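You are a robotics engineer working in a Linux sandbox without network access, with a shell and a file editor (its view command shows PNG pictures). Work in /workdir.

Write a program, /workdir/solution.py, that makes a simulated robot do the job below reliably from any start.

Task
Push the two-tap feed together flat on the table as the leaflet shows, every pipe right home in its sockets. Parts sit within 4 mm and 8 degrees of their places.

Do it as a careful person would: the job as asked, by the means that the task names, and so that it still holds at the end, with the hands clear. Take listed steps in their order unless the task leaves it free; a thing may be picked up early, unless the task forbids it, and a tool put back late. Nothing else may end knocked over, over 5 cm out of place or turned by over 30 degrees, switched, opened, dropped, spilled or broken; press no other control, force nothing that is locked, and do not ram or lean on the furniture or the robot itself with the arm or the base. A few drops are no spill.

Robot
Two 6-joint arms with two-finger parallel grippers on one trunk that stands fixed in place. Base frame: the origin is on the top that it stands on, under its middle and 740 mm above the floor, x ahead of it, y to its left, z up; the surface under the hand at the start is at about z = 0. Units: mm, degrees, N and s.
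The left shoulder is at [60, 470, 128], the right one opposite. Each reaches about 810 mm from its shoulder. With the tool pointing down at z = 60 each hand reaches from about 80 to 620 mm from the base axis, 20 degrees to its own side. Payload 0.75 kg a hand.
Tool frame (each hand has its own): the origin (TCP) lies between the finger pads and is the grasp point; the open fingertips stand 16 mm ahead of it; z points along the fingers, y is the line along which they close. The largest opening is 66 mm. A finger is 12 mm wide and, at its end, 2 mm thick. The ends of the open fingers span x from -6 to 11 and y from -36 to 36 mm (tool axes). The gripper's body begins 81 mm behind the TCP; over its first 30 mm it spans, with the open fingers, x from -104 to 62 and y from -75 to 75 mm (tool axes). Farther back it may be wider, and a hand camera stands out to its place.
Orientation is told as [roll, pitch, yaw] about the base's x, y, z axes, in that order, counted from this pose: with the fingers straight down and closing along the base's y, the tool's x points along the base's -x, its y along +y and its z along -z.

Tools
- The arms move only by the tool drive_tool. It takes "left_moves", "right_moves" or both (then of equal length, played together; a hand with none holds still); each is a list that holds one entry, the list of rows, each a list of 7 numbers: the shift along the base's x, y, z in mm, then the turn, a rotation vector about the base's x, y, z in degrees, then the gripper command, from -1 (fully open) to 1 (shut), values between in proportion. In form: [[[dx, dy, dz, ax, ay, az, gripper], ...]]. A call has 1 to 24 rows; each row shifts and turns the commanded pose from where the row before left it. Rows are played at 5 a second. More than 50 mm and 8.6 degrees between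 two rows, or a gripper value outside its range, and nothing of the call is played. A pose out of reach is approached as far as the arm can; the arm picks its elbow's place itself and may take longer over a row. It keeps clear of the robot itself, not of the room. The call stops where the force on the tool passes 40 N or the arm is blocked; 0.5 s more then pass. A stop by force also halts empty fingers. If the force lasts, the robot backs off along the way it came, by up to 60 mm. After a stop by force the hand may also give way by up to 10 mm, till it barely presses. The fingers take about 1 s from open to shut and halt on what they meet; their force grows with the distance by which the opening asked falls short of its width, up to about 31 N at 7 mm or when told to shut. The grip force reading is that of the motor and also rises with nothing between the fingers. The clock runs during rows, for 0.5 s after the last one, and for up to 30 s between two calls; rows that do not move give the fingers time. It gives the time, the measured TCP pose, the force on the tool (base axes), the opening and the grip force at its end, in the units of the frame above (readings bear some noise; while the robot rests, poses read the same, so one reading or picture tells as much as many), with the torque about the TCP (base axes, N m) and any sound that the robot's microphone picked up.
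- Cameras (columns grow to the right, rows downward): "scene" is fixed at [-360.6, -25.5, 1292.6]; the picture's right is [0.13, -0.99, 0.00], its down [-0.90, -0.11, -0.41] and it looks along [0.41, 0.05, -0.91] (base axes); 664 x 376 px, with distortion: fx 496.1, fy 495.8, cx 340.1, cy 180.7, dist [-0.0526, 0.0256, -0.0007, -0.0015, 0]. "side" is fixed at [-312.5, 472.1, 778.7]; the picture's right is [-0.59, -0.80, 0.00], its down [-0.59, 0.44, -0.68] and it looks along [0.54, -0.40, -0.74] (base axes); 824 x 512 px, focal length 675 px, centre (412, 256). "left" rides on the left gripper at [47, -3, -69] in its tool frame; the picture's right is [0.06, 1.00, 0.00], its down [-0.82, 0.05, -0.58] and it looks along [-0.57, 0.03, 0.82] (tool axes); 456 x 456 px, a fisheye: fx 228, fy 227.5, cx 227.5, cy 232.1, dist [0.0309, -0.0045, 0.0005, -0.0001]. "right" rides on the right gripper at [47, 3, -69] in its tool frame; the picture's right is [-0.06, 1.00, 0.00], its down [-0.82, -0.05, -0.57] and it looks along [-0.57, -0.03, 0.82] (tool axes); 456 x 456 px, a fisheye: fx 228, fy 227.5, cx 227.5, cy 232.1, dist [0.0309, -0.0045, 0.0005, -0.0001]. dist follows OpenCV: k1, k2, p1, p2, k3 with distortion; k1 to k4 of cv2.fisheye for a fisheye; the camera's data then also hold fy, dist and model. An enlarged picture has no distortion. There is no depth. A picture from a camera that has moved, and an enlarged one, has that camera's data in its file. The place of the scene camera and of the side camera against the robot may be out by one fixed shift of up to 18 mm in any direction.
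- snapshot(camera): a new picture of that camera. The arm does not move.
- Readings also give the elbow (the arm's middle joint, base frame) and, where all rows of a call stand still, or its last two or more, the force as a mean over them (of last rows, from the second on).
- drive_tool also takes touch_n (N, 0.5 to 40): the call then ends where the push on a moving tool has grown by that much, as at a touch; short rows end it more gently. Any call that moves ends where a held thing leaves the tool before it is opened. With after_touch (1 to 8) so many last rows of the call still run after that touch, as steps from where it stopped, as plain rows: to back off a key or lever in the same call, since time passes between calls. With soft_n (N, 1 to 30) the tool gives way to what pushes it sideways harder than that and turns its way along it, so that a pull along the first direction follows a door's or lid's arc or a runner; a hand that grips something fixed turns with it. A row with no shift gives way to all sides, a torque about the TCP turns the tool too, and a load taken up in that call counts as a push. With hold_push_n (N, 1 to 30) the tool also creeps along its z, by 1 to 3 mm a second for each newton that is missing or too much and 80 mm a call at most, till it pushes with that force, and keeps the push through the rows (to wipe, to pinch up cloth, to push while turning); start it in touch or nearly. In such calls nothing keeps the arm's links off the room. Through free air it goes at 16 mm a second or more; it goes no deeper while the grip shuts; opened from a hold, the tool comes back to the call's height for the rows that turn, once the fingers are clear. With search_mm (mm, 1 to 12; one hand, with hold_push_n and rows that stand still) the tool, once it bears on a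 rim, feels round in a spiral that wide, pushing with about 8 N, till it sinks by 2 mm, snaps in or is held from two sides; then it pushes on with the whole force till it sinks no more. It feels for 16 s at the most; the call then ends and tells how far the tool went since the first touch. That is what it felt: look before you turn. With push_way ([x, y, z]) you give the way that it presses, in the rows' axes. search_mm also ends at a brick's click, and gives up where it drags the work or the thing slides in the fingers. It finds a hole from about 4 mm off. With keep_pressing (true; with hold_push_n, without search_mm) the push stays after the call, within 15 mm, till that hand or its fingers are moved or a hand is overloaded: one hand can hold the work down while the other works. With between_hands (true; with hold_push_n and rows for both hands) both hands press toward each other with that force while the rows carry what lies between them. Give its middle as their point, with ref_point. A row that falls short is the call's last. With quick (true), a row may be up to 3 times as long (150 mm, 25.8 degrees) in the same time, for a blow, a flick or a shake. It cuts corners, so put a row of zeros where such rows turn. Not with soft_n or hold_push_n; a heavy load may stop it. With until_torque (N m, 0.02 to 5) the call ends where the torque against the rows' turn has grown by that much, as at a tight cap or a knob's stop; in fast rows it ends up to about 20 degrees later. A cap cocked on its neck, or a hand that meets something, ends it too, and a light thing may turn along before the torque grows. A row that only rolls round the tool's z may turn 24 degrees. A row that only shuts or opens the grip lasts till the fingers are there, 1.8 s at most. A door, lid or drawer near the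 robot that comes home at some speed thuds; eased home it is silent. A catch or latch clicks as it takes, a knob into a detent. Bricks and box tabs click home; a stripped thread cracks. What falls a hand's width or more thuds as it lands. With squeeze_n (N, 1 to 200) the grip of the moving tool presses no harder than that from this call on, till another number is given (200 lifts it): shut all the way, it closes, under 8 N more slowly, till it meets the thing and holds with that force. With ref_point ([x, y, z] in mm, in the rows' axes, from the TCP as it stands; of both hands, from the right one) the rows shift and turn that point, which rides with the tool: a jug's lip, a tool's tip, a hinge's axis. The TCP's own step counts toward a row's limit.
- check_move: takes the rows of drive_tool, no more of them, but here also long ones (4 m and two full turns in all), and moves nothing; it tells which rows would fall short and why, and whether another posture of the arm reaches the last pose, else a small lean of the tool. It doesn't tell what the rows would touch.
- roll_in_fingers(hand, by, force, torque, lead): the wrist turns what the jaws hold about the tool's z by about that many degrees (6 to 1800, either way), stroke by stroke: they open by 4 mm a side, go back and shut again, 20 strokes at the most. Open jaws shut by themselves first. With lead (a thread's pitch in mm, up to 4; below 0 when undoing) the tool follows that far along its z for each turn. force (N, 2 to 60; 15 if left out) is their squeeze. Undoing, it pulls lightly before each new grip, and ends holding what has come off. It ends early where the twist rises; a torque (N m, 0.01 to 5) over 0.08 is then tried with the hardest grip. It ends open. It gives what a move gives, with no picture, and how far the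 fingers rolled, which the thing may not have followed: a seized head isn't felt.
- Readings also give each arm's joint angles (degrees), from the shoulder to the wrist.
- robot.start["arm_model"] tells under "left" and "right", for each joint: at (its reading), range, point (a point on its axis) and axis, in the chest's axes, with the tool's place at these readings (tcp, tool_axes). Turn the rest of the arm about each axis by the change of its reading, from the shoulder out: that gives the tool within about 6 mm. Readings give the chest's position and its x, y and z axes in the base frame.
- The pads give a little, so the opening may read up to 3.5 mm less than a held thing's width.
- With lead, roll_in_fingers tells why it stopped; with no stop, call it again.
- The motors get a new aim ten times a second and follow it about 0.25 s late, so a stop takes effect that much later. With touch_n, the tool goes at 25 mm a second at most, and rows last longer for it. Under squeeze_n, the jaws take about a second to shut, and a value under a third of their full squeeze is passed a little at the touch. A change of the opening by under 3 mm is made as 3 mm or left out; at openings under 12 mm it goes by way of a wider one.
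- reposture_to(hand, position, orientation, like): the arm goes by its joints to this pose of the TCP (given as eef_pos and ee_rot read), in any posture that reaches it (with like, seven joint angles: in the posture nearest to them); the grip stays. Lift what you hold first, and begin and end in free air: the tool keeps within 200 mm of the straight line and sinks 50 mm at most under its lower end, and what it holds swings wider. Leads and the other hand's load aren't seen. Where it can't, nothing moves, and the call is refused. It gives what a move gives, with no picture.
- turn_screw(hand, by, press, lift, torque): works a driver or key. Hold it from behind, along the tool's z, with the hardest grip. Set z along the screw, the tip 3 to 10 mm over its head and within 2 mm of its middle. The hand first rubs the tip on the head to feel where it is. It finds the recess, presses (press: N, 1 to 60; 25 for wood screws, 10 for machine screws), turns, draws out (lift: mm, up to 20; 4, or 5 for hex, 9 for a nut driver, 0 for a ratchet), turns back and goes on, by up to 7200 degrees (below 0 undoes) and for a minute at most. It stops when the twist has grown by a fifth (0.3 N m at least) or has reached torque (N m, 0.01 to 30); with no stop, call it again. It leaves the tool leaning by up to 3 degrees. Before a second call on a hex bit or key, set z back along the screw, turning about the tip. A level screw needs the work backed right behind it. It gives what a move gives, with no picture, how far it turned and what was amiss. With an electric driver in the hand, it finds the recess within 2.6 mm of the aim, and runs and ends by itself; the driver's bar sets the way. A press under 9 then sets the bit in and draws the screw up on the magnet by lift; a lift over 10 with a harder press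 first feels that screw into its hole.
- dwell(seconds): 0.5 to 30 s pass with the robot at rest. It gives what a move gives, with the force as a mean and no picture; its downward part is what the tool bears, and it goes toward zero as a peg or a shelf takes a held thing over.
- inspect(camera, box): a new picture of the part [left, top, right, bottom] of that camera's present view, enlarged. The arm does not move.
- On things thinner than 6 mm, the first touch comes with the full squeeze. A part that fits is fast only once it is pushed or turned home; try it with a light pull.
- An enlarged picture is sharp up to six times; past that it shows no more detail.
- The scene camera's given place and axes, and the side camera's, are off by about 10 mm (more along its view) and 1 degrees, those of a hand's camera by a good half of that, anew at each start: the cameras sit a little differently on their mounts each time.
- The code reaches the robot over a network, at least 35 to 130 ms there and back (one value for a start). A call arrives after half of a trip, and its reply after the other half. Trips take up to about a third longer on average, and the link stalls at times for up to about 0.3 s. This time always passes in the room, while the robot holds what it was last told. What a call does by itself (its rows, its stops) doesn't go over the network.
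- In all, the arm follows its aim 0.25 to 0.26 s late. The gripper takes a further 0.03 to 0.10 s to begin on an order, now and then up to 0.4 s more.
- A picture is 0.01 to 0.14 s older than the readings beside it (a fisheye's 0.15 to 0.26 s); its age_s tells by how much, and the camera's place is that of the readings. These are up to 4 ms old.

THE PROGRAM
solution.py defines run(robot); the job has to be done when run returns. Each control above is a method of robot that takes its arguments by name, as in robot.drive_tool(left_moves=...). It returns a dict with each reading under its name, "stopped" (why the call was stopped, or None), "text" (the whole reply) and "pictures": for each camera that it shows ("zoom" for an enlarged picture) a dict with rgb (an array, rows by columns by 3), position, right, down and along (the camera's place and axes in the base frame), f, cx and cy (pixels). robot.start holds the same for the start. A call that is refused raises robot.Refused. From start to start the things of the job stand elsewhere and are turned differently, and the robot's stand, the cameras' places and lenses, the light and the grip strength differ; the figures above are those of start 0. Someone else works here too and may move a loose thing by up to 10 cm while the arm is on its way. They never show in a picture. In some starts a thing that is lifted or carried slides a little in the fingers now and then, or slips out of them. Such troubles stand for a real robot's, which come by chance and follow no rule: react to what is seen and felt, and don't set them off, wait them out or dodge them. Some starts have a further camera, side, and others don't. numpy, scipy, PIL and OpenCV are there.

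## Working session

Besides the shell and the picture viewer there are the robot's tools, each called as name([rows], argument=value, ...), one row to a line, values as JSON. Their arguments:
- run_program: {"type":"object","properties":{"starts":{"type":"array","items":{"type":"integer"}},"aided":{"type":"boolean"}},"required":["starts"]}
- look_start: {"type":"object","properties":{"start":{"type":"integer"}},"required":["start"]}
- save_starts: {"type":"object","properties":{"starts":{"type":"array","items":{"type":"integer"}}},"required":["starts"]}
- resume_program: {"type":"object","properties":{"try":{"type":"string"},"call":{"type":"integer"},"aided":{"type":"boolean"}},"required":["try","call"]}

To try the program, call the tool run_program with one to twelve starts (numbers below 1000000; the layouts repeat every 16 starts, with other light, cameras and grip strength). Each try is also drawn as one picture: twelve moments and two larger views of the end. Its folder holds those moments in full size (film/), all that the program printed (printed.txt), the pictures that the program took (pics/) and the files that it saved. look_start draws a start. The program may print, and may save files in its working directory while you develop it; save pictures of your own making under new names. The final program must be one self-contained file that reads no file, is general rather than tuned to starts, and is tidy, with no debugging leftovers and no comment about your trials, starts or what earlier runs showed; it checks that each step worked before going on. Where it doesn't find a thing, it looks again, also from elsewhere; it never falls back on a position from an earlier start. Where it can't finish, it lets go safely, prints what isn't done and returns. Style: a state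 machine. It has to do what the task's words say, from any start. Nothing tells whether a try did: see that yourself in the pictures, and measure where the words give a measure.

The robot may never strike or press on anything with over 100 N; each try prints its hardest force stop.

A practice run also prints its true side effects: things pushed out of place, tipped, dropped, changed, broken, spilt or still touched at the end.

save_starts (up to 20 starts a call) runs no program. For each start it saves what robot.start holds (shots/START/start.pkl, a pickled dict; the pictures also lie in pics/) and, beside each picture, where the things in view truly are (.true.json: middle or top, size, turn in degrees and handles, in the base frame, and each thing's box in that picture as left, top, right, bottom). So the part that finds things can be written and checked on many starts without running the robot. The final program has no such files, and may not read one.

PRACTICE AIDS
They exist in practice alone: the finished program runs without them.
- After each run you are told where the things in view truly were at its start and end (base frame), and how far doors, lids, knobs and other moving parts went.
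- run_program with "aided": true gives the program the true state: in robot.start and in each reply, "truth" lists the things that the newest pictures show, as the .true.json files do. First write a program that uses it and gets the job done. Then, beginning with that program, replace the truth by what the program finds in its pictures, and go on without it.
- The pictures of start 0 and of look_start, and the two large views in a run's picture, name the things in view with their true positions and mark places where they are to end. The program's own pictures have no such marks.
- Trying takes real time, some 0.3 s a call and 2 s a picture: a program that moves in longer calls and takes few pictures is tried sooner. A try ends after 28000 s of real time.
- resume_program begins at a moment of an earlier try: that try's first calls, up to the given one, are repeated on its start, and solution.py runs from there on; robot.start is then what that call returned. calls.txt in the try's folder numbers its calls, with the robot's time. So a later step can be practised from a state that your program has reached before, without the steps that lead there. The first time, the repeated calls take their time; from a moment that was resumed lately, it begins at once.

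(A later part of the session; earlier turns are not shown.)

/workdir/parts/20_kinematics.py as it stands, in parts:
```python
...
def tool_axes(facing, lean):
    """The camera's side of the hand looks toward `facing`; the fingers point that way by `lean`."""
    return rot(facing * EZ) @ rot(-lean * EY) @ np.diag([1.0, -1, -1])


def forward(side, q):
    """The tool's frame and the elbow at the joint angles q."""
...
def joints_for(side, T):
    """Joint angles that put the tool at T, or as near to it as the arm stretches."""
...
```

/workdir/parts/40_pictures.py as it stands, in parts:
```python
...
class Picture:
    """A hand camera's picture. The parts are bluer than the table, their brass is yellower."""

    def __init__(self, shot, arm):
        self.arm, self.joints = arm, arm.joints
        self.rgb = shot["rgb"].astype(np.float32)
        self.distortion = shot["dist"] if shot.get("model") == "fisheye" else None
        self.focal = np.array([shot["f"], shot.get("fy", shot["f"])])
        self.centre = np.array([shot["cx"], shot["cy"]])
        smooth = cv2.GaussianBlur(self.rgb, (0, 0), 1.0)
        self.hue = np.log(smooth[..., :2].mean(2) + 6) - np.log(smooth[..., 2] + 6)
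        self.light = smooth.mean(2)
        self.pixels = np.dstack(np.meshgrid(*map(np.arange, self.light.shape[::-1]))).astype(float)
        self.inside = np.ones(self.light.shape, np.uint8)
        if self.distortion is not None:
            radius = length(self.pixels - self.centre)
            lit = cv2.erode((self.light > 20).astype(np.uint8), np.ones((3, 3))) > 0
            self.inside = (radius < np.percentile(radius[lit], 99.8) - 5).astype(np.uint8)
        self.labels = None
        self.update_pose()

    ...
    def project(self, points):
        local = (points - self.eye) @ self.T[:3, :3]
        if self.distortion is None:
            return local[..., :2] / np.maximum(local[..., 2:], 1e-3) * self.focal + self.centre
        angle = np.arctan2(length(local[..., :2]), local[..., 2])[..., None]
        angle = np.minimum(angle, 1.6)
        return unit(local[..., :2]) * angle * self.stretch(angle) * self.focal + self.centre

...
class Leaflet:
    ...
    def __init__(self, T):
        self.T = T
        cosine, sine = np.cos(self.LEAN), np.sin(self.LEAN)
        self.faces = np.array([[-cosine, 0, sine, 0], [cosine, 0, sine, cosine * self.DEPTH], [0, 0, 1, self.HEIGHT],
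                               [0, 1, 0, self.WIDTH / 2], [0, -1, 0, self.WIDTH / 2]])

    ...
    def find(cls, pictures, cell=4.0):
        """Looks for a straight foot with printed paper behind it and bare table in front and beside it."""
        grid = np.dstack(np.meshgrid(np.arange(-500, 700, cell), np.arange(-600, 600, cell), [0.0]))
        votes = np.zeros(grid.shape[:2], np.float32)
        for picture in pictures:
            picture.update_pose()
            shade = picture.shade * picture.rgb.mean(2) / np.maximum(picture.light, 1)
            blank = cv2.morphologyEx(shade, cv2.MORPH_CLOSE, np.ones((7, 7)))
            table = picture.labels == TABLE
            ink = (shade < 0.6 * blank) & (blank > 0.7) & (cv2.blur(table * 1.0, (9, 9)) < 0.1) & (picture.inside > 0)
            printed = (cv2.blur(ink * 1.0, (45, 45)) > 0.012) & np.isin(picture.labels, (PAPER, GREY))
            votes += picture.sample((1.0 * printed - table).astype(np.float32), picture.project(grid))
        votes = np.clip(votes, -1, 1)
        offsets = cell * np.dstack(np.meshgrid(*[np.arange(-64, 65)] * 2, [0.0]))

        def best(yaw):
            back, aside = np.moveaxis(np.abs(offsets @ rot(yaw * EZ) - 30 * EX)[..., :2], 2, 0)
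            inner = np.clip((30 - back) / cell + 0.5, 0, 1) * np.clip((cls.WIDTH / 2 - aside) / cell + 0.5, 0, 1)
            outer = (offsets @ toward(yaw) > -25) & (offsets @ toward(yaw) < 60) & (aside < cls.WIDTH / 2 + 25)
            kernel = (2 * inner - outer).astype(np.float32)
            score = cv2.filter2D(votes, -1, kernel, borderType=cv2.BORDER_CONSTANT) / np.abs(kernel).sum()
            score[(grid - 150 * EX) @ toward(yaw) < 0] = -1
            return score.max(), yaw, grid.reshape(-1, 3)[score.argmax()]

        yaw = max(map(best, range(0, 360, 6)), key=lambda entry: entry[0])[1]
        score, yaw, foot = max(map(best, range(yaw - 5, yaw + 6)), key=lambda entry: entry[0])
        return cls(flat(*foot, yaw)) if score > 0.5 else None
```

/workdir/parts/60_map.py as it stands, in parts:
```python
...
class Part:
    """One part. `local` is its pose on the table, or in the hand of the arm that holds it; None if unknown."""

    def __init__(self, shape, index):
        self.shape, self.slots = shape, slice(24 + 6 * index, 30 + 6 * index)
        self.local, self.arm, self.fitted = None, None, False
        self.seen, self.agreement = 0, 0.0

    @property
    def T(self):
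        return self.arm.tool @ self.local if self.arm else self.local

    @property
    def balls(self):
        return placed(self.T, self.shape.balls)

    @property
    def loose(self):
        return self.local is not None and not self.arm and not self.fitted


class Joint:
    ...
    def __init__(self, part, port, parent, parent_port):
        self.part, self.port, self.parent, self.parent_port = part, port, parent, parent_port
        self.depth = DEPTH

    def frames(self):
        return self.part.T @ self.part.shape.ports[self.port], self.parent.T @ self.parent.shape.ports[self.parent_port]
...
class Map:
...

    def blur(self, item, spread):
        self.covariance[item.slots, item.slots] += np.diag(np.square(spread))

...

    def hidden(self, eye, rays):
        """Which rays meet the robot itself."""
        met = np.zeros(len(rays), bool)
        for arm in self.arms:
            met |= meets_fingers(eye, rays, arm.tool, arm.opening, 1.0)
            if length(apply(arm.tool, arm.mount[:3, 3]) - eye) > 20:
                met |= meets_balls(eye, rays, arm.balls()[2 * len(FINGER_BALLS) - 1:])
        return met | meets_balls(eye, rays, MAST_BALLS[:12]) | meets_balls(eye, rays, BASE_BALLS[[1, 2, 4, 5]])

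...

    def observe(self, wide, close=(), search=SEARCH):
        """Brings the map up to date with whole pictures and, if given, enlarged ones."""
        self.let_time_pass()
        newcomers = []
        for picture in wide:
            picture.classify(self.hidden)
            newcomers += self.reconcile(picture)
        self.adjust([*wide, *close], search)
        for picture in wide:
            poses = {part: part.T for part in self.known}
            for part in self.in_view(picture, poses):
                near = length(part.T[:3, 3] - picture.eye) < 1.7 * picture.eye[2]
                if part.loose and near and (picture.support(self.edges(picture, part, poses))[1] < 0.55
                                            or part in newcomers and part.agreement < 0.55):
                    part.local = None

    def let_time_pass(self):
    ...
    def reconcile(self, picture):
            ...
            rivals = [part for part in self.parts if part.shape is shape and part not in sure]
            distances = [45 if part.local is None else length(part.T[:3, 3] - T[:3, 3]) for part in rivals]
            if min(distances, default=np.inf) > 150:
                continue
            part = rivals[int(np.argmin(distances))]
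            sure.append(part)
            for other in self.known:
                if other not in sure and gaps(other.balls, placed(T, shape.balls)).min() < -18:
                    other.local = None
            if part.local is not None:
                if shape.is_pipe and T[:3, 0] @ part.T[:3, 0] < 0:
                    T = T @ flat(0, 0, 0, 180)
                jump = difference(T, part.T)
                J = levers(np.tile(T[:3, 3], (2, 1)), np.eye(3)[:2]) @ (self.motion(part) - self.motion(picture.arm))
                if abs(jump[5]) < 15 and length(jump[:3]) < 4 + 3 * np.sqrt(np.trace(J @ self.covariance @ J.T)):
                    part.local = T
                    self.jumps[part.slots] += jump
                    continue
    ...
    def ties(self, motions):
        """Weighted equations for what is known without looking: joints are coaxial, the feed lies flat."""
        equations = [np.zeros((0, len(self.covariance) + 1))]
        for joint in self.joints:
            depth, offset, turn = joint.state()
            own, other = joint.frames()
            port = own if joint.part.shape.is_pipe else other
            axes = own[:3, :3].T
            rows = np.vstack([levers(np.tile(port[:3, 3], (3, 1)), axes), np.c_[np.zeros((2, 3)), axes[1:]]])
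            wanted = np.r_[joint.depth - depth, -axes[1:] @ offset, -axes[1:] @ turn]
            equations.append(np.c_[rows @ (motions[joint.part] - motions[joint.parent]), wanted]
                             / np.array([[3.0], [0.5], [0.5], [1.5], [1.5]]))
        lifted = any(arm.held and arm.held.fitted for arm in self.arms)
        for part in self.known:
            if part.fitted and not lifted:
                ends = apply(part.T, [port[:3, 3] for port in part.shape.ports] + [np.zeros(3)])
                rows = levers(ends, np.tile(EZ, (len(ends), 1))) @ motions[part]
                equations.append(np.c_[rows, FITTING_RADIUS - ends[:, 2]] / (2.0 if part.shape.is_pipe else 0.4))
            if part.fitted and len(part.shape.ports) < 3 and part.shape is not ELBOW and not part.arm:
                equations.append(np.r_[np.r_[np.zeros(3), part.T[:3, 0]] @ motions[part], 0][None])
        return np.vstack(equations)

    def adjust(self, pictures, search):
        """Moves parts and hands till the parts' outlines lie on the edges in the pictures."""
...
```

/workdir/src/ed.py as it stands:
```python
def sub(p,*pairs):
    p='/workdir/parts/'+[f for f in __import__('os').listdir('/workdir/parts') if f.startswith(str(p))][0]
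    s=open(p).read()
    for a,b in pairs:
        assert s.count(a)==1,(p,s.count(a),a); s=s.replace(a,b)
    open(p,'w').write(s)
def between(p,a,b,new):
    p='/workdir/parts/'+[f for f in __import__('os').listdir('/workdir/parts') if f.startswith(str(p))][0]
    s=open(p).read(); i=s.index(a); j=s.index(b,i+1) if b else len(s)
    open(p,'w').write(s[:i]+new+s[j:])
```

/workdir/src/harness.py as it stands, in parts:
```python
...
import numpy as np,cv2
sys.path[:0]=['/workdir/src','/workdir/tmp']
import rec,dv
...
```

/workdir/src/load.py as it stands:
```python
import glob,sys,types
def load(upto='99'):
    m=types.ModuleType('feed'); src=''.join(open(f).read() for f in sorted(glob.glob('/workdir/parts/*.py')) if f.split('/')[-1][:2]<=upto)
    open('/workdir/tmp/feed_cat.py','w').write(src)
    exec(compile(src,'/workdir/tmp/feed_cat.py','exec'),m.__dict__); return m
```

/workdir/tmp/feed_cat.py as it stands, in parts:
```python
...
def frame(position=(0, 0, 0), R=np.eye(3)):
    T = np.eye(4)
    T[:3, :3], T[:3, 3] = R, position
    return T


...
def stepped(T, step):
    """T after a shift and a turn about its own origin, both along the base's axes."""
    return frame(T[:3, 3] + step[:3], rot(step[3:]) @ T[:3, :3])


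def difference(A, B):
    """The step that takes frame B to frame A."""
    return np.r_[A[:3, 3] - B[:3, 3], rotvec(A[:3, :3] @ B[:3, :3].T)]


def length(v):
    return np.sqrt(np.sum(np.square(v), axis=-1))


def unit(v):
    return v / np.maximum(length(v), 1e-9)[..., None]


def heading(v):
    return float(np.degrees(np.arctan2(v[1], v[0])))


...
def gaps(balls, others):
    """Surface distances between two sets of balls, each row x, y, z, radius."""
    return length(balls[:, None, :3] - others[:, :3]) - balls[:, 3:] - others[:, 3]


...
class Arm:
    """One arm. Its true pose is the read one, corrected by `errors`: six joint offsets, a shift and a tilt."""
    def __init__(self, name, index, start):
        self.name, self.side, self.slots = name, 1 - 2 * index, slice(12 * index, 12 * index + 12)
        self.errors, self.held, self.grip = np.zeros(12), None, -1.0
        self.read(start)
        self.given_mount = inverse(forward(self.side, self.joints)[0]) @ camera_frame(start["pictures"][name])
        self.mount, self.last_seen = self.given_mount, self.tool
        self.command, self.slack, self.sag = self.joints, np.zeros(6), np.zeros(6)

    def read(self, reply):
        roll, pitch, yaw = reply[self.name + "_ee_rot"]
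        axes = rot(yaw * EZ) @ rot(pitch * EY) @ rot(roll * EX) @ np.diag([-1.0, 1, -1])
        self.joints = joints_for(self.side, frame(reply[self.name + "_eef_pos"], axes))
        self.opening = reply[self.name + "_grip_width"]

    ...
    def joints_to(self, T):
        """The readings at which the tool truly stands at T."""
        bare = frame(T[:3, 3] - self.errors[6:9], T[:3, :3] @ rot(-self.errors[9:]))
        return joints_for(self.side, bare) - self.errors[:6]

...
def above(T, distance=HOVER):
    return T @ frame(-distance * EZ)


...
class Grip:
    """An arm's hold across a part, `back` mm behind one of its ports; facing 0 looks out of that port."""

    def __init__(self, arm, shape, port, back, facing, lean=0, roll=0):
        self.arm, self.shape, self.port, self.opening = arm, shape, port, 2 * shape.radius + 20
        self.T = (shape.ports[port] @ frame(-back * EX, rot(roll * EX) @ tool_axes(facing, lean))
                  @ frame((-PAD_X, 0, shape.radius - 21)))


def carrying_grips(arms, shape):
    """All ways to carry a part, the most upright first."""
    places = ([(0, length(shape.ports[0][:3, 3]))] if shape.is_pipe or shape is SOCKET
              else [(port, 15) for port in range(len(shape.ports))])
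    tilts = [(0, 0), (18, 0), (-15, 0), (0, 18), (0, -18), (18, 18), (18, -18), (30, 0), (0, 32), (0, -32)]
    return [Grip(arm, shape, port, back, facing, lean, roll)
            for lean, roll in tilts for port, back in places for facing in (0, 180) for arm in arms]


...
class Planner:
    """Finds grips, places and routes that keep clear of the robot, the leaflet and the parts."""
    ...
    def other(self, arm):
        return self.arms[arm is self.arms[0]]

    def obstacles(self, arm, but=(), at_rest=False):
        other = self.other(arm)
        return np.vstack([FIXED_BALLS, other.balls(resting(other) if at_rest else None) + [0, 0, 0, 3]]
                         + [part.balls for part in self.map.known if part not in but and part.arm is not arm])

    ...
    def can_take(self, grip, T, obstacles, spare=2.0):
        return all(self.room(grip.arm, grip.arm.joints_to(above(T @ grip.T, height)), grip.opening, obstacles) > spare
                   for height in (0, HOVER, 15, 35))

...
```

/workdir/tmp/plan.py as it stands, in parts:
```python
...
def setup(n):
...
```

```bash
cd /workdir; cat > tmp/small.py <<'E'
import sys,pickle; sys.path.insert(0,'src')
import load; from dv import *
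np.set_printoptions(precision=2,suppress=True,linewidth=220)
F=load.load('50')
def series(path):
    st,log=pickle.load(open(path,'rb'))
    out={}
    for i,h in enumerate(('left','right')):
        A=F.Arm(h,i,st); T=F.forward(A.side,A.joints)[0]; S=[]
        for k,(n,kw,r) in enumerate(log):
            if n!='drive_tool': continue
            rows=kw.get(h+'_moves'); qs=[]
            if rows:
                for row in rows[0]:
                    T=F.stepped(T,np.array(row[:6])); qs.append(F.joints_for(A.side,T))
            A.read(r)
            S.append(dict(k=k+1,cmd=F.joints_for(A.side,T),q=A.joints.copy(),moved=bool(rows),n=len(qs),F=np.array(r[h+'_contact_force']),w=A.opening,t=r['t'],raw=np.array(r[h+'_joint angles'])))
        out[h]=S
    return out
if __name__=='__main__':
    S=series(sys.argv[1]); h=sys.argv[2]; a,b=map(int,sys.argv[3:5])
    for p,s in zip(S[h],S[h][1:]):
        if a<=s['k']<=b: print(s['k'],s['n'],'dcmd',s['cmd']-p['cmd'],'dq',s['q']-p['q'],'e',s['q']-s['cmd'],'w %.0f'%s['w'])
E
python tmp/small.py runs/016_start0/rec.pkl left 84 140; sed -n 87,118p runs/016_start0/printed.txt
```

```text
84 4 dcmd [ 0.98  3.24  6.1   0.97 -7.35 -1.02] dq [ 0.83  1.97  6.01  0.68 -6.97 -0.74] e [-0.28 -1.17  0.32 -0.21 -0.24  0.1 ] w 46
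85 3 dcmd [ 0.43  1.29  4.19  0.68 -5.31  0.82] dq [ 0.45  1.29  4.01  0.82 -4.99  0.63] e [-0.27 -1.17  0.14 -0.07  0.08 -0.09] w 46
86 1 dcmd [0. 0. 0. 0. 0. 0.] dq [-0.03  0.2   0.11  0.05 -0.11 -0.08] e [-0.3  -0.97  0.24 -0.01 -0.03 -0.17] w 24
87 5 dcmd [ -1.52  -3.05 -10.96  -1.35  12.63   0.58] dq [ -1.13  -1.74 -10.24  -1.02  12.32   0.41] e [ 0.08  0.34  0.97  0.32 -0.34 -0.34] w 24
88 24 dcmd [ 24.95 -34.21  39.1   10.62 -50.65 128.26] dq [ 25.41 -35.26  38.09   7.55 -48.14 131.85] e [ 0.54 -0.7  -0.04 -2.75  2.17  3.25] w 24
89 2 dcmd [ 0.65  4.23 -0.62  1.09 -3.61 -0.92] dq [ 0.64  4.39 -0.56  0.79 -3.85 -0.55] e [ 0.53 -0.55  0.02 -3.04  1.93  3.63] w 24
91 0 dcmd [0. 0. 0. 0. 0. 0.] dq [-0.04  0.01 -0.14  0.08  0.05 -0.08] e [ 0.49 -0.54 -0.12 -2.97  1.98  3.55] w 24
93 0 dcmd [0. 0. 0. 0. 0. 0.] dq [-0.06  0.   -0.02  0.19 -0.04 -0.3 ] e [ 0.43 -0.53 -0.14 -2.78  1.94  3.25] w 24
95 0 dcmd [0. 0. 0. 0. 0. 0.] dq [ 0.06 -0.01 -0.08 -0.22  0.02  0.25] e [ 0.49 -0.54 -0.22 -2.99  1.97  3.49] w 24
96 0 dcmd [0. 0. 0. 0. 0. 0.] dq [ 0.02  0.01 -0.06 -0.03  0.04  0.04] e [ 0.51 -0.53 -0.28 -3.02  2.01  3.54] w 24
97 0 dcmd [0. 0. 0. 0. 0. 0.] dq [-0.04 -0.01  0.02  0.12 -0.08 -0.13] e [ 0.47 -0.54 -0.26 -2.9   1.92  3.41] w 24
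98 0 dcmd [0. 0. 0. 0. 0. 0.] dq [ 0.01  0.   -0.03 -0.01  0.02  0.02] e [ 0.48 -0.54 -0.29 -2.91  1.94  3.43] w 24
99 0 dcmd [0. 0. 0. 0. 0. 0.] dq [-0.01 -0.02  0.02  0.01  0.   -0.01] e [ 0.47 -0.55 -0.27 -2.91  1.94  3.42] w 24
102 5 dcmd [  2.01  14.07   0.77   9.5  -15.02  -8.07] dq [  1.92  13.81   0.05   6.43 -14.64  -4.95] e [ 0.38 -0.82 -0.99 -5.97  2.33  6.53] w 24
103 2 dcmd [ 0.15  0.27  0.21  2.93 -0.39 -2.9 ] dq [ 0.4   0.28  0.06  0.82 -0.45 -0.9 ] e [ 0.63 -0.8  -1.15 -8.08  2.27  8.53] w 24
106 3 dcmd [ 0.63  1.19 -2.59 -0.84  1.14  1.89] dq [ 0.54  1.27 -1.51  0.65  0.36  0.27] e [ 0.54 -0.72 -0.06 -6.58  1.49  6.92] w 24
107 2 dcmd [ 0.1  -1.28 -0.28 -0.89  0.38  0.92] dq [ 0.11 -0.17 -0.55 -0.86  1.03  1.17] e [ 0.54  0.39 -0.33 -6.55  2.15  7.17] w 24
108 2 dcmd [ 0.    1.29  1.07 -0.   -1.05 -0.95] dq [ 0.17  0.07  0.45 -0.44 -1.39 -0.3 ] e [ 0.72 -0.83 -0.95 -6.99  1.81  7.82] w 24
109 2 dcmd [-0.44 -0.   -0.98  1.01  1.14  0.74] dq [-0.57  0.13 -0.06  2.5   0.87 -1.07] e [ 0.58 -0.7  -0.03 -5.5   1.54  6.01] w 24
112 2 dcmd [ 0.67 -1.43  0.05 -2.54 -0.64  1.03] dq [ 0.36 -0.54 -0.21 -2.2  -0.14  0.41] e [ 0.28  0.2  -0.28 -5.16  2.04  5.39] w 24
113 2 dcmd [ 0.04  1.5   1.06  0.86 -0.1   0.62] dq [ 0.31  0.46  0.36  0.37 -0.07  1.28] e [ 0.54 -0.84 -0.98 -5.65  2.08  6.04] w 24
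114 2 dcmd [-0.52 -1.36 -0.91 -0.71 -0.   -1.35] dq [-0.63 -0.34 -0.06 -0.5   0.02 -1.6 ] e [ 0.43  0.18 -0.13 -5.44  2.09  5.79] w 24
115 2 dcmd [ 0.63  1.38 -0.04  0.99 -0.05  1.65] dq [ 0.63  0.46 -0.17  0.01 -0.11  2.82] e [ 0.44 -0.75 -0.26 -6.43  2.03  6.97] w 24
118 2 dcmd [-0.6  -1.43  0.15  0.61  0.43 -2.93] dq [-0.21 -0.44 -0.01 -0.02  0.22 -2.12] e [ 0.84  0.24 -0.42 -7.06  1.82  7.77] w 24
119 2 dcmd [-0.13  1.42  0.99  0.63 -0.59 -0.11] dq [-0.35  0.44  0.37  1.91 -0.2  -1.77] e [ 0.61 -0.74 -1.04 -5.79  2.21  6.11] w 24
120 2 dcmd [ 0.48 -1.42 -0.99 -1.87  0.    2.36] dq [ 0.61 -0.46  0.   -2.77 -0.39  3.59] e [ 0.74  0.22 -0.05 -6.68  1.81  7.34] w 24
123 2 dcmd [-0.79  1.49 -0.12  2.36  0.76 -3.09] dq [-0.61  0.44 -0.2   2.44  0.58 -3.17] e [ 0.92 -0.83 -0.13 -6.59  1.63  7.26] w 24
124 2 dcmd [ 0.34 -1.35  0.88 -1.29 -0.62  1.48] dq [-0.01 -0.15 -0.03 -0.19 -0.11 -0.07] e [ 0.57  0.37 -1.04 -5.5   2.14  5.7 ] w 24
125 2 dcmd [ 0.09  0.    0.11 -0.5  -0.11  0.86] dq [ 0.09 -0.21  0.15 -1.59 -0.07  2.13] e [ 0.58  0.16 -1.01 -6.59  2.18  6.98] w 24
126 2 dcmd [ 0.    1.4   0.    1.69 -0.04 -1.97] dq [ 0.05  0.47  0.16  1.76 -0.29 -1.68] e [ 0.63 -0.77 -0.85 -6.53  1.93  7.27] w 24
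129 3 dcmd [ 0.01 -0.01 -1.4  -1.53  0.83  1.38] dq [ 0.01  0.12 -0.56 -1.07  0.73  0.51] e [ 0.63 -0.64 -0.   -6.07  1.83  6.4 ] w 24
130 3 dcmd [ 0.07  0.23 -0.51 -0.11 -0.59  0.48] dq [-0.01  0.22 -0.76  0.12 -0.08 -0.04] e [ 0.55 -0.65 -0.26 -5.83  2.34  5.88] w 24
131 2 dcmd [-0.33  0.42 -0.33 -0.11  0.56  0.1 ] dq [-0.1   0.2  -0.07  0.31  0.05 -0.21] e [ 0.78 -0.87  0.01 -5.42  1.84  5.57] w 24
132 3 dcmd [ 0.48  0.63 -0.83 -0.76  0.19  0.84] dq [ 0.22  0.72 -0.75 -0.8   0.07  0.49] e [ 0.52 -0.78  0.09 -5.47  1.71  5.22] w 24
135 5 dcmd [ 0.85  1.89 -2.77 -1.19  0.53  2.23] dq [ 1.05  2.04 -2.98 -2.28  0.69  3.66] e [ 0.72 -0.63 -0.12 -6.55  1.87  6.65] w 24
136 6 dcmd [ 0.55  1.93 -2.7  -0.46  0.47  0.81] dq [-0.08  1.58 -2.23  0.62  1.26 -0.77] e [ 0.09 -0.97  0.34 -5.48  2.66  5.08] w 24
137 2 dcmd [-0.76 -0.94  0.87  1.38  0.59 -1.92] dq [-0.19 -0.01  0.03  1.54 -0.09 -1.23] e [ 0.66 -0.04 -0.5  -5.32  1.98  5.77] w 24
140 1 dcmd [0. 0. 0. 0. 0. 0.] dq [-0.24 -0.    0.01  1.22 -0.04 -1.44] e [ 0.42 -0.04 -0.48 -4.1   1.93  4.33] w 47
[101] LINE_UP left long pipe long pipe left  (100s) 
     move 102 l n=1 miss [ 3.2  1.3  1.3  0.5 -0.5  0.5] F [-0.3 -1.3  2. ]
     move 103 l n=1 miss [ 0.9 -0.1  0.1  0.3 -0.5  0. ] F [ 0.8 -1.2  2.5]
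   look 105 l+r seen 60/0.62 depth -12.7 off [ 2.   0.  -1.1] turn [-0.   0.  -0.1] z 17.1 par 129/0.78 known 10
     move 106 l n=1 miss [-0.1  0.7 -1.2 -0.1  0.1  0. ] F [-1.2  4.1 -0.5]
     move 107 l n=1 miss [-0.8 -0.4  1.1  0.2  0.4  0.1] F [-0.2  0.  -2.9]
     move 108 l n=1 miss [ 0.5 -0.6 -0.  -0.3 -0.6 -0.3] F [ 1.  -1.3  1.9]
     move 109 l n=1 miss [-0.2  0.5 -0.7 -0.1  1.   0.9] F [-1.8  3.9 -0.2]
   look 111 l+r seen 68/0.71 depth -3.6 off [ 1.2  0.  -1. ] turn [-0.  -0.   0.8] z 17.4 par 155/0.87 known 10
     move 112 l n=1 miss [ 1.1 -1.8  2.9 -0.4 -0.5 -0.7] F [ 0.2 -1.6 -3.7]
     move 113 l n=1 miss [-2.1  0.6 -1.5  0.3  0.4  0.4] F [-0.6 -1.   2.1]
     move 114 l n=1 miss [ 2.4  1.   0.7  0.  -0.7 -0.8] F [-0.3 -0.3 -1.9]
     move 115 l n=1 miss [-1.  -0.7 -1.1  0.2  0.5  1.2] F [-1.   2.3 -0.7]
   look 117 l+r seen 61/0.64 depth -2.8 off [ 0.9  0.  -0.9] turn [ 0.1 -0.   1.2] z 17.2 par 152/0.85 known 10
     move 118 l n=1 miss [-0.  -0.9  1.8 -0.1 -0.4 -0.6] F [-0.7 -0.7 -4.3]
     move 119 l n=1 miss [-0.4  1.1 -1.8  0.1  0.2 -0.3] F [-0.1 -1.7  2.3]
     move 120 l n=1 miss [-0.3  0.2  0.6 -0.1 -0.4  0.4] F [ 1.2 -0.6 -3.2]
   look 122 l+r seen 63/0.66 depth -3.2 off [ 0.1 -0.   0.9] turn [-0.1 -0.   0.4] z 17.0 par 142/0.79 known 10
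     move 123 l n=1 miss [-0.5 -0.1 -0.5  0.1  0.3 -0.2] F [-0.9  4.  -0.4]
     move 124 l n=1 miss [ 0.1 -0.7  0.6 -0.1 -0.  -0.4] F [ 1.3 -4.3 -2.8]
     move 125 l n=1 miss [ 0.9  0.7  0.7  0.1 -0.2  0.3] F [ 1.4 -4.9 -1.2]
     move 126 l n=1 miss [-1.   0.6 -2.1  0.1  0.2  0.1] F [-0.1  1.5  7.1]
   look 128 l+r seen 61/0.64 depth -4.0 off [-0.7  0.  -2.2] turn [-0.  -0.   0.1] z 17.0 par 111/0.63 known 10
[128] ENTER left long pipe long pipe left  (121s) 
     move 129 l n=1 miss [-0.7  1.4 -1.4  0.4  0.1 -0.3] F [-0.6  3.5  0.5]
     move 130 l n=1 miss [ 0.6 -1.5  1.3 -0.2 -0.1 -0.2] F [-1.8  2.9  0.5]
     move 131 l n=1 miss [-0.5  0.9  0.3 -0.1  0.1  0.1] F [-1.8  4.2  1.3]
     move 132 l n=1 miss [ 0.1  0.4 -0.8  0.1 -0.2 -0.3] F [-0.8  4.3 -1.1]
   look 134 l+r seen 49/0.64 depth 4.9 off [-0.   0.  -0.9] turn [ 0.2 -0.  -0.1] z 17.1 par 159/0.86 known 10
[134] PUSH left long pipe long pipe left  (126s) 
     move 135 l n=1 miss [-0.2 -0.4 -0.4  0.3 -0.   0.3] F [-1.2  5.5 -0.5]
   look 139 l+r seen 41/0.71 depth 28.6 off [ 0.2  0.  -0.5] turn [ 0.2 -0.  -0. ] z 17.0 par 150/0.77 known 10
```

```bash
cd /workdir; cat > tmp/cart.py <<'E'
import sys; sys.path.insert(0,'tmp')
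from small import *
np.set_printoptions(precision=1,suppress=True,linewidth=220)
S=series(sys.argv[1]); a,b=map(int,sys.argv[2:4])
for i in range(1,len(S['left'])):
    if a<=S['left'][i]['k']<=b:
        s='%d'%S['left'][i]['k']
        for h,side in (('left',1),('right',-1)):
            p,c=S[h][i-1],S[h][i]; f=lambda q:F.forward(side,q)[0]
            s+=' | %s n%d dc %s d %s F %s w%.0f'%(h[0],c['n'],F.difference(f(c['cmd']),f(p['cmd']))[:3],F.difference(f(c['q']),f(p['q']))[:3],c['F'].round(0),c['w'])
        print(s)
E
python tmp/cart.py runs/016_start0/rec.pkl 211 228;echo; python tmp/cart.py runs/016_start0/rec.pkl 382 398; echo;  python tmp/cart.py runs/016_start0/rec.pkl 405 456 | cut -c1-200 | grep -v "^42[0-9]\|^43[0-5]"
```

```text
211 | l n0 dc [0. 0. 0.] d [ 0.  -0.   0.1] F [ 1. -1.  0.] w31 | r n2 dc [1.  6.2 3.5] d [ 0.5  0.8 -0.8] F [-1. -4.  0.] w25
212 | l n0 dc [0. 0. 0.] d [0.  0.  0.1] F [-0. -0. -0.] w31 | r n3 dc [-2.2  1.3  1.3] d [-1.9  1.5  1.1] F [-1. -4. -0.] w25
213 | l n0 dc [0. 0. 0.] d [-0.1  0.  -0. ] F [-0. -1.  1.] w31 | r n3 dc [ 1.9  1.4 -0.1] d [1.3 0.9 0.2] F [-2. -4.  1.] w25
214 | l n0 dc [0. 0. 0.] d [0.7 0.2 0.1] F [ 1. -1. -2.] w31 | r n4 dc [0.9 4.9 0.3] d [ 1.   3.8 -0. ] F [-1. -4.  1.] w25
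217 | l n0 dc [0. 0. 0.] d [ 0.7  0.6 -0. ] F [ 1.  1. -2.] w31 | r n5 dc [ 0.1 14.8 -1.5] d [ 1.3 14.1 -2.2] F [-2. -7.  1.] w25
218 | l n0 dc [0. 0. 0.] d [ 0.2  1.9 -1.1] F [0. 4. 0.] w31 | r n7 dc [-0.3 15.2  0.9] d [ 0.  11.1 -1.6] F [ -1. -12.   2.] w25
219 | l n2 dc [ 2.3  0.7 -0.5] d [ 1.   0.  -0.1] F [-0.  2.  0.] w31 | r n2 dc [ 0.2 -5.  -0.5] d [0.8 0.2 0.1] F [ 0. -3. -1.] w25
222 | l n0 dc [0. 0. 0.] d [-0.3 -0.7  0.3] F [-0.  1. -2.] w31 | r n1 dc [0. 0. 0.] d [-1.   0.6  0.3] F [-1. -3. -1.] w46
223 | l n0 dc [0. 0. 0.] d [ 0.  -0.2  0.2] F [-0.  1. -2.] w31 | r n5 dc [ -4.5 -24.7  62.9] d [ -5.9 -21.4  59.9] F [ 1.  3. -3.] w46
224 | l n2 dc [-0.2  2.2 -7.2] d [ 0.2 -2.1  0.2] F [ 1. -1.  1.] w31 | r n0 dc [0. 0. 0.] d [0.  0.  0.1] F [ 0.  3. -3.] w46
225 | l n1 dc [0. 0. 0.] d [-0.4  0.1 -0.2] F [-0. -2.  1.] w52 | r n0 dc [0. 0. 0.] d [-0.  -0.   0.2] F [ 1.  2. -3.] w46
226 | l n5 dc [ 0.5 27.1 66.6] d [ 0.8 26.1 60.3] F [ 1. -5. -2.] w52 | r n0 dc [0. 0. 0.] d [ 0.1 -0.1  0.2] F [-0.  3. -2.] w46

382 | l n3 dc [4.5 0.  1. ] d [4.3 0.5 0.9] F [-2. -5. -2.] w24 | r n0 dc [0. 0. 0.] d [-0.1  0.1  0. ] F [-0. -4.  1.] w31
383 | l n2 dc [ 0.   1.5 -1.4] d [ 0.1  0.9 -0.4] F [-1. -5. -2.] w24 | r n0 dc [0. 0. 0.] d [ 0.1 -0.  -0. ] F [-0. -2.  0.] w31
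384 | l n3 dc [ 4.5 -1.3  0.3] d [ 2.7 -0.5  0.6] F [-2. -3. -1.] w24 | r n0 dc [0. 0. 0.] d [1.5 0.3 0.3] F [1. 1. 0.] w31
385 | l n4 dc [ 5.1  0.3 -0.5] d [ 5.4 -0.4 -0.3] F [-3. -6. -1.] w24 | r n0 dc [0. 0. 0.] d [ 0.8 -0.1 -0.3] F [-0.  1.  1.] w31
388 | l n5 dc [14.3  0.6 -0.1] d [13.9  0.5  0. ] F [-2. -4. -2.] w24 | r n0 dc [0. 0. 0.] d [-0.4  0.3 -0.1] F [1. 1. 1.] w31
389 | l n6 dc [14.2  0.3 -0.1] d [10.5 -0.6  0.3] F [-3. -6. -1.] w24 | r n0 dc [0. 0. 0.] d [ 2.1 -0.2 -0.3] F [2. 0. 1.] w31
390 | l n2 dc [-5.  -1.4 -1.7] d [ 0.2 -0.1  0. ] F [ 1. -2.  1.] w24 | r n2 dc [5.3 0.1 2.8] d [-0.1 -0.2  0.8] F [-2. -4. -2.] w31
393 | l n1 dc [0. 0. 0.] d [ 0.3  2.5 -0.4] F [ 0.  2. -0.] w46 | r n0 dc [0. 0. 0.] d [-0.2 -0.  -0. ] F [-1. -4. -1.] w31
394 | l n5 dc [-25.8  -0.3  64.5] d [-23.2   1.   57.6] F [ 0.  0. -3.] w46 | r n0 dc [0. 0. 0.] d [0.  0.2 0.1] F [-0. -4. -1.] w31
395 | l n0 dc [0. 0. 0.] d [-0.1 -0.2  0.3] F [ 0. -1. -4.] w46 | r n1 dc [0. 0. 0.] d [-0.  0. -0.] F [-1. -1.  0.] w52
396 | l n0 dc [0. 0. 0.] d [ 0.2 -0.2  0.4] F [-0. -0. -4.] w46 | r n5 dc [ -0.6 -30.3  62.7] d [ -0.6 -25.9  55.4] F [ 2.  8. -1.] w52

405 | l n0 dc [0. 0. 0.] d [-0.   0.  -0.1] F [1. 0. 2.] w46 | r n2 dc [ 6.5 -2.5  2. ] d [ 2.1 -2.4 -1.1] F [-4. -1.  0.] w46
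406 | l n0 dc [0. 0. 0.] d [-0.1 -0.   0. ] F [ 1. -0.  1.] w46 | r n2 dc [1.8 6.3 9.1] d [0.8 3.4 1.2] F [ 0. -0. -2.] w46
407 | l n0 dc [0. 0. 0.] d [ 0.  -0.  -0.1] F [ 1. -1.  1.] w46 | r n1 dc [0. 0. 0.] d [0.2 0.8 0.4] F [-1. -1. -1.] w24
408 | l n0 dc [0. 0. 0.] d [-0.1  0.1 -0.1] F [1. 0. 1.] w46 | r n5 dc [ 21.  -20.6  59.7] d [ 22.1 -18.7  56.3] F [ 1.  1. -4.] w24
409 | l n0 dc [0. 0. 0.] d [ 0.1  0.2 -0.4] F [ 1. -0.  0.] w46 | r n24 dc [-314.6   82.1   14.7] d [-309.8   84.3   24.2] F [ 0.  6. -1.] w24
410 | l n0 dc [0. 0. 0.] d [-0.   0.  -0.1] F [ 1. -1.  0.] w46 | r n11 dc [-79.2  53.  -20.1] d [-77.6  47.2 -18.5] F [ 1. -4.  1.] w24
412 | l n14 dc [ -73.8 -422.8 -101.3] d [ -74.5 -418.6 -106.5] F [-1.  3.  1.] w52 | r n0 dc [0. 0. 0.] d [ 0.   0.9 -0.1] F [ 1. -4.  0.] w24
414 | l n3 dc [ -2.9 -20.1 -24.6] d [ -2.  -18.5 -26.1] F [-2.  7.  0.] w52 | r n0 dc [0. 0. 0.] d [-0.1  0.3  0.1] F [ 1. -3.  0.] w24
415 | l n3 dc [ -2.2 -13.7 -24.2] d [ -1.7 -13.  -24.3] F [-2.  6.  1.] w52 | r n0 dc [0. 0. 0.] d [-0.1  0.2 -0. ] F [ 0. -3.  0.] w24
416 | l n1 dc [0. 0. 0.] d [-0.2 -0.5  0.1] F [-2.  8.  1.] w31 | r n0 dc [0. 0. 0.] d [-0.4  0.2  0.1] F [ 1. -3.  0.] w24
419 | l n0 dc [0. 0. 0.] d [-0.2 -0.4 -0.1] F [-1.  5.  0.] w31 | r n5 dc [ 35.2  -7.5 -63.3] d [ 32.4  -4.2 -59.6] F [-1.  0.  2.] w24
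436 | l n0 dc [0. 0. 0.] d [-0.  -0.1 -0. ] F [-0.  4.  1.] w31 | r n2 dc [-0.7  2.2 -4.9] d [-0.3 -0.1 -0.6] F [ 2. -5.  1.] w24
439 | l n0 dc [0. 0. 0.] d [-0.  -0.1  0. ] F [-0.  2.  1.] w31 | r n3 dc [ 3.5 -1.1  4.6] d [2.3 1.  0.7] F [-3.  6. -2.] w24
440 | l n0 dc [0. 0. 0.] d [0. 0. 0.] F [-1.  3.  1.] w31 | r n3 dc [ 1.7 -2.4 -0.7] d [ 1.4 -3.2 -0.1] F [-2.  4. -1.] w24
441 | l n0 dc [0. 0. 0.] d [ 0.1 -0.1 -0. ] F [-0.  3.  1.] w31 | r n3 dc [ 0.9  1.8 -4.9] d [ 0.7  0.4 -0.6] F [-0. -5.  1.] w24
442 | l n0 dc [0. 0. 0.] d [ 1.5  0.3 -0.1] F [-0.  1.  2.] w31 | r n4 dc [ 6.1 -1.   4.4] d [6.2 1.  1.1] F [-2.  5. -1.] w24
445 | l n0 dc [0. 0. 0.] d [ 0.1 -0.1  0. ] F [0. 3. 3.] w31 | r n5 dc [14.2 -0.4 -1. ] d [13.7 -0.9 -0.9] F [-2.  3. -1.] w24
446 | l n0 dc [0. 0. 0.] d [1.9 0.6 0.3] F [0. 3. 2.] w31 | r n6 dc [14.  -0.8 -0.5] d [11.1 -0.6 -0.7] F [-3.  3.  1.] w24
447 | l n2 dc [4.8 0.2 3.3] d [0. 0. 0.] F [-2.  2. -0.] w31 | r n2 dc [-4.4  0.7 -2.2] d [-0.   0.   0.1] F [-1. -1.  2.] w24
450 | l n0 dc [0. 0. 0.] d [ 0.1 -0.1  0.1] F [-0. -0. -0.] w31 | r n1 dc [0. 0. 0.] d [ 0.   0.2 -0.1] F [-1. -1.  1.] w47
451 | l n0 dc [0. 0. 0.] d [ 0.1  0.  -0. ] F [ 0.  1. -1.] w31 | r n5 dc [-27.7   3.6  63.9] d [-25.6   2.5  56.8] F [-1.  0. -4.] w47
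452 | l n2 dc [-0.2  2.6 -9.3] d [ 0.6 -1.4 -0.1] F [0. 2. 3.] w31 | r n0 dc [0. 0. 0.] d [ 0.1 -0.2  0.6] F [ 0.  1. -3.] w47
453 | l n1 dc [0. 0. 0.] d [0.1 0.  0. ] F [ 0. -2. -1.] w52 | r n0 dc [0. 0. 0.] d [-0.1  0.2  0.4] F [ 1.  1. -3.] w47
454 | l n5 dc [ 2.7 28.6 69.2] d [ 2.6 28.4 54. ] F [ 2. -8. -2.] w52 | r n0 dc [0. 0. 0.] d [-0.2  0.1  0.4] F [ 0.  0. -4.] w47
```

```bash
cd /workdir
cat > tmp/e1.py <<'E'
import sys; sys.path.insert(0,'/workdir/src')
from ed import *
sub(40,('''        self.distortion = shot["dist"] if shot.get("model") == "fisheye" else None
        self.focal = np.array([shot["f"], shot.get("fy", shot["f"])])
        self.centre = np.array([shot["cx"], shot["cy"]])
''','''        self.distortion = shot["dist"]
        self.focal, self.centre = np.array([shot["f"], shot["fy"]]), np.array([shot["cx"], shot["cy"]])
'''),('''        self.inside = np.ones(self.light.shape, np.uint8)
        if self.distortion is not None:
            radius = length(self.pixels - self.centre)
            lit = cv2.erode((self.light > 20).astype(np.uint8), np.ones((3, 3))) > 0
            self.inside = (radius < np.percentile(radius[lit], 99.8) - 5).astype(np.uint8)
''','''        radius = length(self.pixels - self.centre)
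        lit = cv2.erode((self.light > 20).astype(np.uint8), np.ones((3, 3))) > 0
        self.inside = (radius < np.percentile(radius[lit], 99.8) - 5).astype(np.uint8)
'''),('''        if self.distortion is None:
            return local[..., :2] / np.maximum(local[..., 2:], 1e-3) * self.focal + self.centre
        angle = np.arctan2(length(local[..., :2]), local[..., 2])[..., None]
        angle = np.minimum(angle, 1.6)
''','''        angle = np.minimum(np.arctan2(length(local[..., :2]), local[..., 2]), 1.6)[..., None]
'''),('''        if self.distortion is None:
            return unit(np.concatenate([plane, np.ones_like(plane[..., :1])], -1)) @ self.T[:3, :3].T
''',''),("""A hand camera's picture.""","""A hand camera's fisheye picture."""))
sub(50,('''        self.mount, self.last_seen = self.given_mount, self.tool
''','''        self.mount, self.calibrated, self.last_seen = self.given_mount, False, self.tool
'''))
sub(60,('''        self.depth = DEPTH

''','''
'''),("joint.depth - depth","DEPTH - depth"),
('''    def observe(self, wide, close=(), search=SEARCH):
        """Brings the map up to date with whole pictures and, if given, enlarged ones."""''','''    def observe(self, pictures, search):
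        """Brings the map up to date with new pictures."""'''),
('''        for picture in wide:
            picture.classify''','''        for picture in pictures:
            picture.classify'''),('''        self.adjust([*wide, *close], search)
        for picture in wide:''','''        self.adjust(pictures, search)
        for picture in pictures:'''),
('''                                            or part in newcomers and part.agreement < 0.55):
                    part.local = None
''','''                                            or part in newcomers and part.agreement < 0.55):
                    self.lose(part)
'''),('''                    other.local = None
''','''                    self.lose(other)
'''),('''        self.seen, self.agreement = 0, 0.0
''','''        self.seen, self.agreement, self.last_place = 0, 0.0, None
'''),('''    def hidden(self, eye, rays):
        """Which rays meet the robot itself."""''','''    def lose(self, part):
        part.last_place = part.T[:3, 3]
        if part.arm:
            part.arm.held = None
        part.local = part.arm = None

    def hidden(self, eye, rays):
        """Which rays meet the robot itself."""'''),
('''    def blur(self, item, spread):''','''    @property
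    def lost(self):
        return [part for part in self.parts if part.local is None]

    def blur(self, item, spread):'''))
sub(70,('''    def __init__(self, arm, shape, port, back, facing, lean=0, roll=0):
        self.arm, self.shape, self.port, self.opening = arm, shape, port, 2 * shape.radius + 20
        self.T = (shape.ports[port] @ frame(-back * EX, rot(roll * EX) @ tool_axes(facing, lean))
                  @ frame((-PAD_X, 0, shape.radius - 21)))
''','''    def __init__(self, arm, shape, port, back, facing, lean, spare=10):
        self.arm, self.port, self.opening = arm, port, 2 * (shape.radius + spare)
        self.T = shape.ports[port] @ frame(-back * EX, tool_axes(facing, lean)) @ frame((-PAD_X, 0, shape.radius - 21))
'''),('''    places = ([(0, length(shape.ports[0][:3, 3]))] if shape.is_pipe or shape is SOCKET
              else [(port, 15) for port in range(len(shape.ports))])
    tilts = [(0, 0), (18, 0), (-15, 0), (0, 18), (0, -18), (18, 18), (18, -18), (30, 0), (0, 32), (0, -32)]
    return [Grip(arm, shape, port, back, facing, lean, roll)
            for lean, roll in tilts for port, back in places for facing in (0, 180) for arm in arms]
''','''    ports = range(len(shape.ports))
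    middle = [(0, length(shape.ports[0][:3, 3]))] if shape.is_pipe or shape is SOCKET else [(port, 15) for port in ports]
    ends = [(port, 18 if shape.is_pipe else 9) for port in ports]
    return [Grip(arm, shape, port, back, facing, lean, spare) for places, spare in ((middle, 10), (middle + ends, 5))
            for lean in (0, 15, -15, 30) for port, back in places for facing in (0, 180) for arm in arms]
'''))
E
python tmp/e1.py
cat > tmp/usable.py <<'E'
import sys; sys.path.insert(0,'tmp')
from plan import *
for n in range(16):
    M,T=setup(n); P=F.Planner(M); out=[]
    for p in M.known:
        res=[]
        for a in M.arms:
            ob=P.obstacles(a,[p],at_rest=True); G=F.carrying_grips([a],p.shape)
            ok=[i for i,g in enumerate(G) if P.can_take(g,p.T,ob)]
            res.append((len(ok),len(G),ok[0] if ok else -1))
        if max(r[0]/r[1] for r in res)<0.3: out.append((p.shape.name,p.T[:2,3].round(),round(F.heading(p.T[:3,0])),res))
    print(n,len(M.known),out)
E
python tmp/usable.py
```

```text
0 10 []
1 10 []
2 10 []
3 10 []
4 10 []
5 10 []
6 10 []
7 10 []
8 10 [('short pipe', array([-85., 117.]), -161, [(2, 32, 19), (0, 32, -1)])]
9 10 [('socket', array([  63., -317.]), -4, [(0, 24, -1), (0, 24, -1)])]
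10 10 [('short pipe', array([  50., -170.]), -89, [(0, 32, -1), (9, 32, 0)])]
11 10 []
12 10 []
13 10 [('short pipe', array([  16., -179.]), -85, [(0, 32, -1), (9, 32, 0)])]
14 10 []
15 10 []
```

```bash
cd /workdir; cat > tmp/why.py <<'E'
import sys; sys.path.insert(0,'tmp')
from plan import *
def why(P,a,T,op,ob):
    q=a.joints_to(T); b=a.balls(q,op); g=F.gaps(b,ob); i,j=np.unravel_index(g.argmin(),g.shape)
    return 'q %s gap %.0f (ball %d vs %s) leaf %.0f palm %.0f'%(q.round(),g.min(),i,ob[j].round(),P.map.leaflet.gap(b)-12,(b[:,2]-b[:,3])[12:12+len(F.PALM_BALLS)].min()-34)
if __name__=='__main__':
  for n,xy,ai in ((9,(63,-317),1),(8,(-85,117),0)):
    M,T=setup(n); P=F.Planner(M); p=min(M.known,key=lambda p:F.length(p.T[:2,3]-xy)); a=M.arms[ai]; ob=P.obstacles(a,[p],at_rest=True)
    for g in F.carrying_grips([a],p.shape)[:8]: print(why(P,a,p.T@g.T,g.opening,ob),'|',why(P,a,F.above(p.T@g.T),g.opening,ob)[:70])
E
python tmp/why.py
```

```text
q [ 88. -24. 157.   0.  47.  92.] gap -4 (ball 6 vs [  60. -470. -150.  203.]) leaf 288 palm 50 | q [ 88. -34. 149.   0.  66.  92.] gap 20 (ball 12 vs [  60. -470.  120
q [ 90. -23. 157.   0.  47. -86.] gap -4 (ball 0 vs [  60. -470. -150.  203.]) leaf 327 palm 50 | q [ 90. -34. 149.   0.  66. -86.] gap 20 (ball 23 vs [  60. -470.  120
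q [ 68. -20. 156.  19.  50.  59.] gap -4 (ball 6 vs [  60. -470. -150.  203.]) leaf 259 palm 35 | q [ 63. -30. 148.  15.  68.  61.] gap 22 (ball 18 vs [  60. -470.  120
q [109. -19. 155. -18.  51. -55.] gap -4 (ball 0 vs [  60. -470. -150.  203.]) leaf 340 palm 35 | q [114. -28. 147. -14.  69. -56.] gap 27 (ball 5 vs [  60. -470.  120.
q [107. -20. 156. -18.  51. 123.] gap -4 (ball 6 vs [  60. -470. -150.  203.]) leaf 321 palm 34 | q [112. -29. 147. -14.  69. 122.] gap 26 (ball 12 vs [  60. -470.  120
q [  71.  -21.  157.   19.   50. -118.] gap -4 (ball 0 vs [  60. -470. -150.  203.]) leaf 306 palm 34 | q [  65.  -31.  148.   15.   69. -117.] gap 21 (ball 17 vs [  60. -470
q [ 53. -10. 154.  30.  57.  36.] gap -4 (ball 6 vs [  60. -470. -150.  203.]) leaf 234 palm 4 | q [ 46. -18. 146.  23.  74.  39.] gap 32 (ball 11 vs [  60. -470.  120
q [123.  -9. 153. -28.  59. -34.] gap -4 (ball 0 vs [  60. -470. -150.  203.]) leaf 339 palm 4 | q [130. -16. 144. -22.  75. -36.] gap 39 (ball 5 vs [  60. -470.  120.
q [112.  16. 111.  -0.  53. 131.] gap 29 (ball 12 vs [  0.   0. 120.  36.]) leaf -18 palm 50 | q [112.   9. 106.  -0.  65. 131.] gap 29 (ball 12 vs [  0.   0. 180.  
q [113.  16. 110.  -0.  54. -48.] gap 32 (ball 23 vs [  0.   0. 120.  36.]) leaf -58 palm 50 | q [113.  10. 105.  -0.  65. -48.] gap 32 (ball 23 vs [  0.   0. 180.  
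q [105.  12. 119.  19.  42. 111.] gap 22 (ball 12 vs [ 0.  0. 70. 46.]) leaf -4 palm 35 | q [103.   3. 116.  16.  53. 113.] gap 24 (ball 18 vs [  0.   0. 180.  
q [118.  23. 101. -11.  68. -38.] gap 45 (ball 23 vs [ 0.  0. 70. 46.]) leaf -90 palm 35 | q [120.  20.  93. -10.  79. -38.] gap 58 (ball 23 vs [  0.   0. 180.  
q [118.  22. 102. -11.  67. 142.] gap 41 (ball 12 vs [ 0.  0. 70. 46.]) leaf -42 palm 34 | q [119.  19.  94. -10.  79. 141.] gap 53 (ball 12 vs [  0.   0. 180.  
q [106.  12. 118.  18.  42. -68.] gap 23 (ball 23 vs [ 0.  0. 70. 46.]) leaf -23 palm 34 | q [104.   4. 115.  16.  54. -66.] gap 24 (ball 23 vs [  0.   0. 180.  
q [ 98.  11. 126.  46.  38.  81.] gap 19 (ball 12 vs [ 0.  0. 70. 46.]) leaf -5 palm 3 | q [ 92.   1. 125.  38.  48.  87.] gap 31 (ball 18 vs [  0.   0. 160.  
q [122.  31.  91. -18.  82. -32.] gap 51 (ball 4 vs [ 0.  0. 30. 58.]) leaf -104 palm 3 | q [125.  31.  80. -17.  94. -34.] gap 78 (ball 0 vs [ 0.  0. 30. 58.])
```

View /workdir/shots/9/pics/000_scene.png

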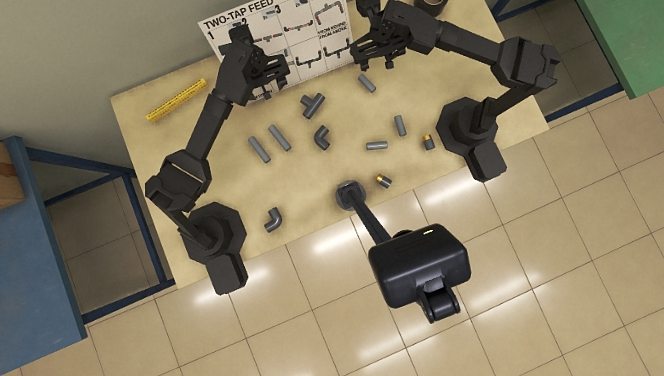

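```bash
cd /workdir; cat > tmp/base.py <<'E'
import json,cv2,numpy as np,sys
ims=[]
for n,cam in ((9,'scene'),(2,'scene'),(0,'side')):
    c=json.load(open(f'shots/{n}/pics/000_{cam}.json')); im=cv2.imread(f'shots/{n}/pics/000_{cam}.png')
    R=np.array([c['right'],c['down'],c['along']]); K=np.array([[c['f'],0,c['cx']],[0,c.get('fy',c['f']),c['cy']],[0,0,1]])
    def pr(P): return cv2.projectPoints((np.array(P,float)-c['position'])@R.T,np.zeros(3),np.zeros(3),K,np.array(c.get('dist',[0]*5),float))[0].reshape(-1,2)
    s=5; big=cv2.resize((255*(im/255)**.5).astype(np.uint8),None,fx=s,fy=s,interpolation=cv2.INTER_CUBIC)
    a=np.radians(np.arange(0,360,6))
    for r,z,col in((110,0,(0,0,255)),(110,25,(0,255,0))):
        for u in pr(np.c_[60+r*np.cos(a),-470+r*np.sin(a),z+0*a]): cv2.circle(big,tuple(((u+.5)*s).astype(int).tolist()),2,col,-1)
    u=((pr([[60,-470,0]])[0]+.5)*s).astype(int); big=cv2.copyMakeBorder(big,300,300,300,300,0); ims.append(big[u[1]+20:u[1]+580,u[0]+20:u[0]+580])
cv2.imwrite('tmp/a.png',np.hstack(ims))
E
python tmp/base.py
```

```text
(no output)
```

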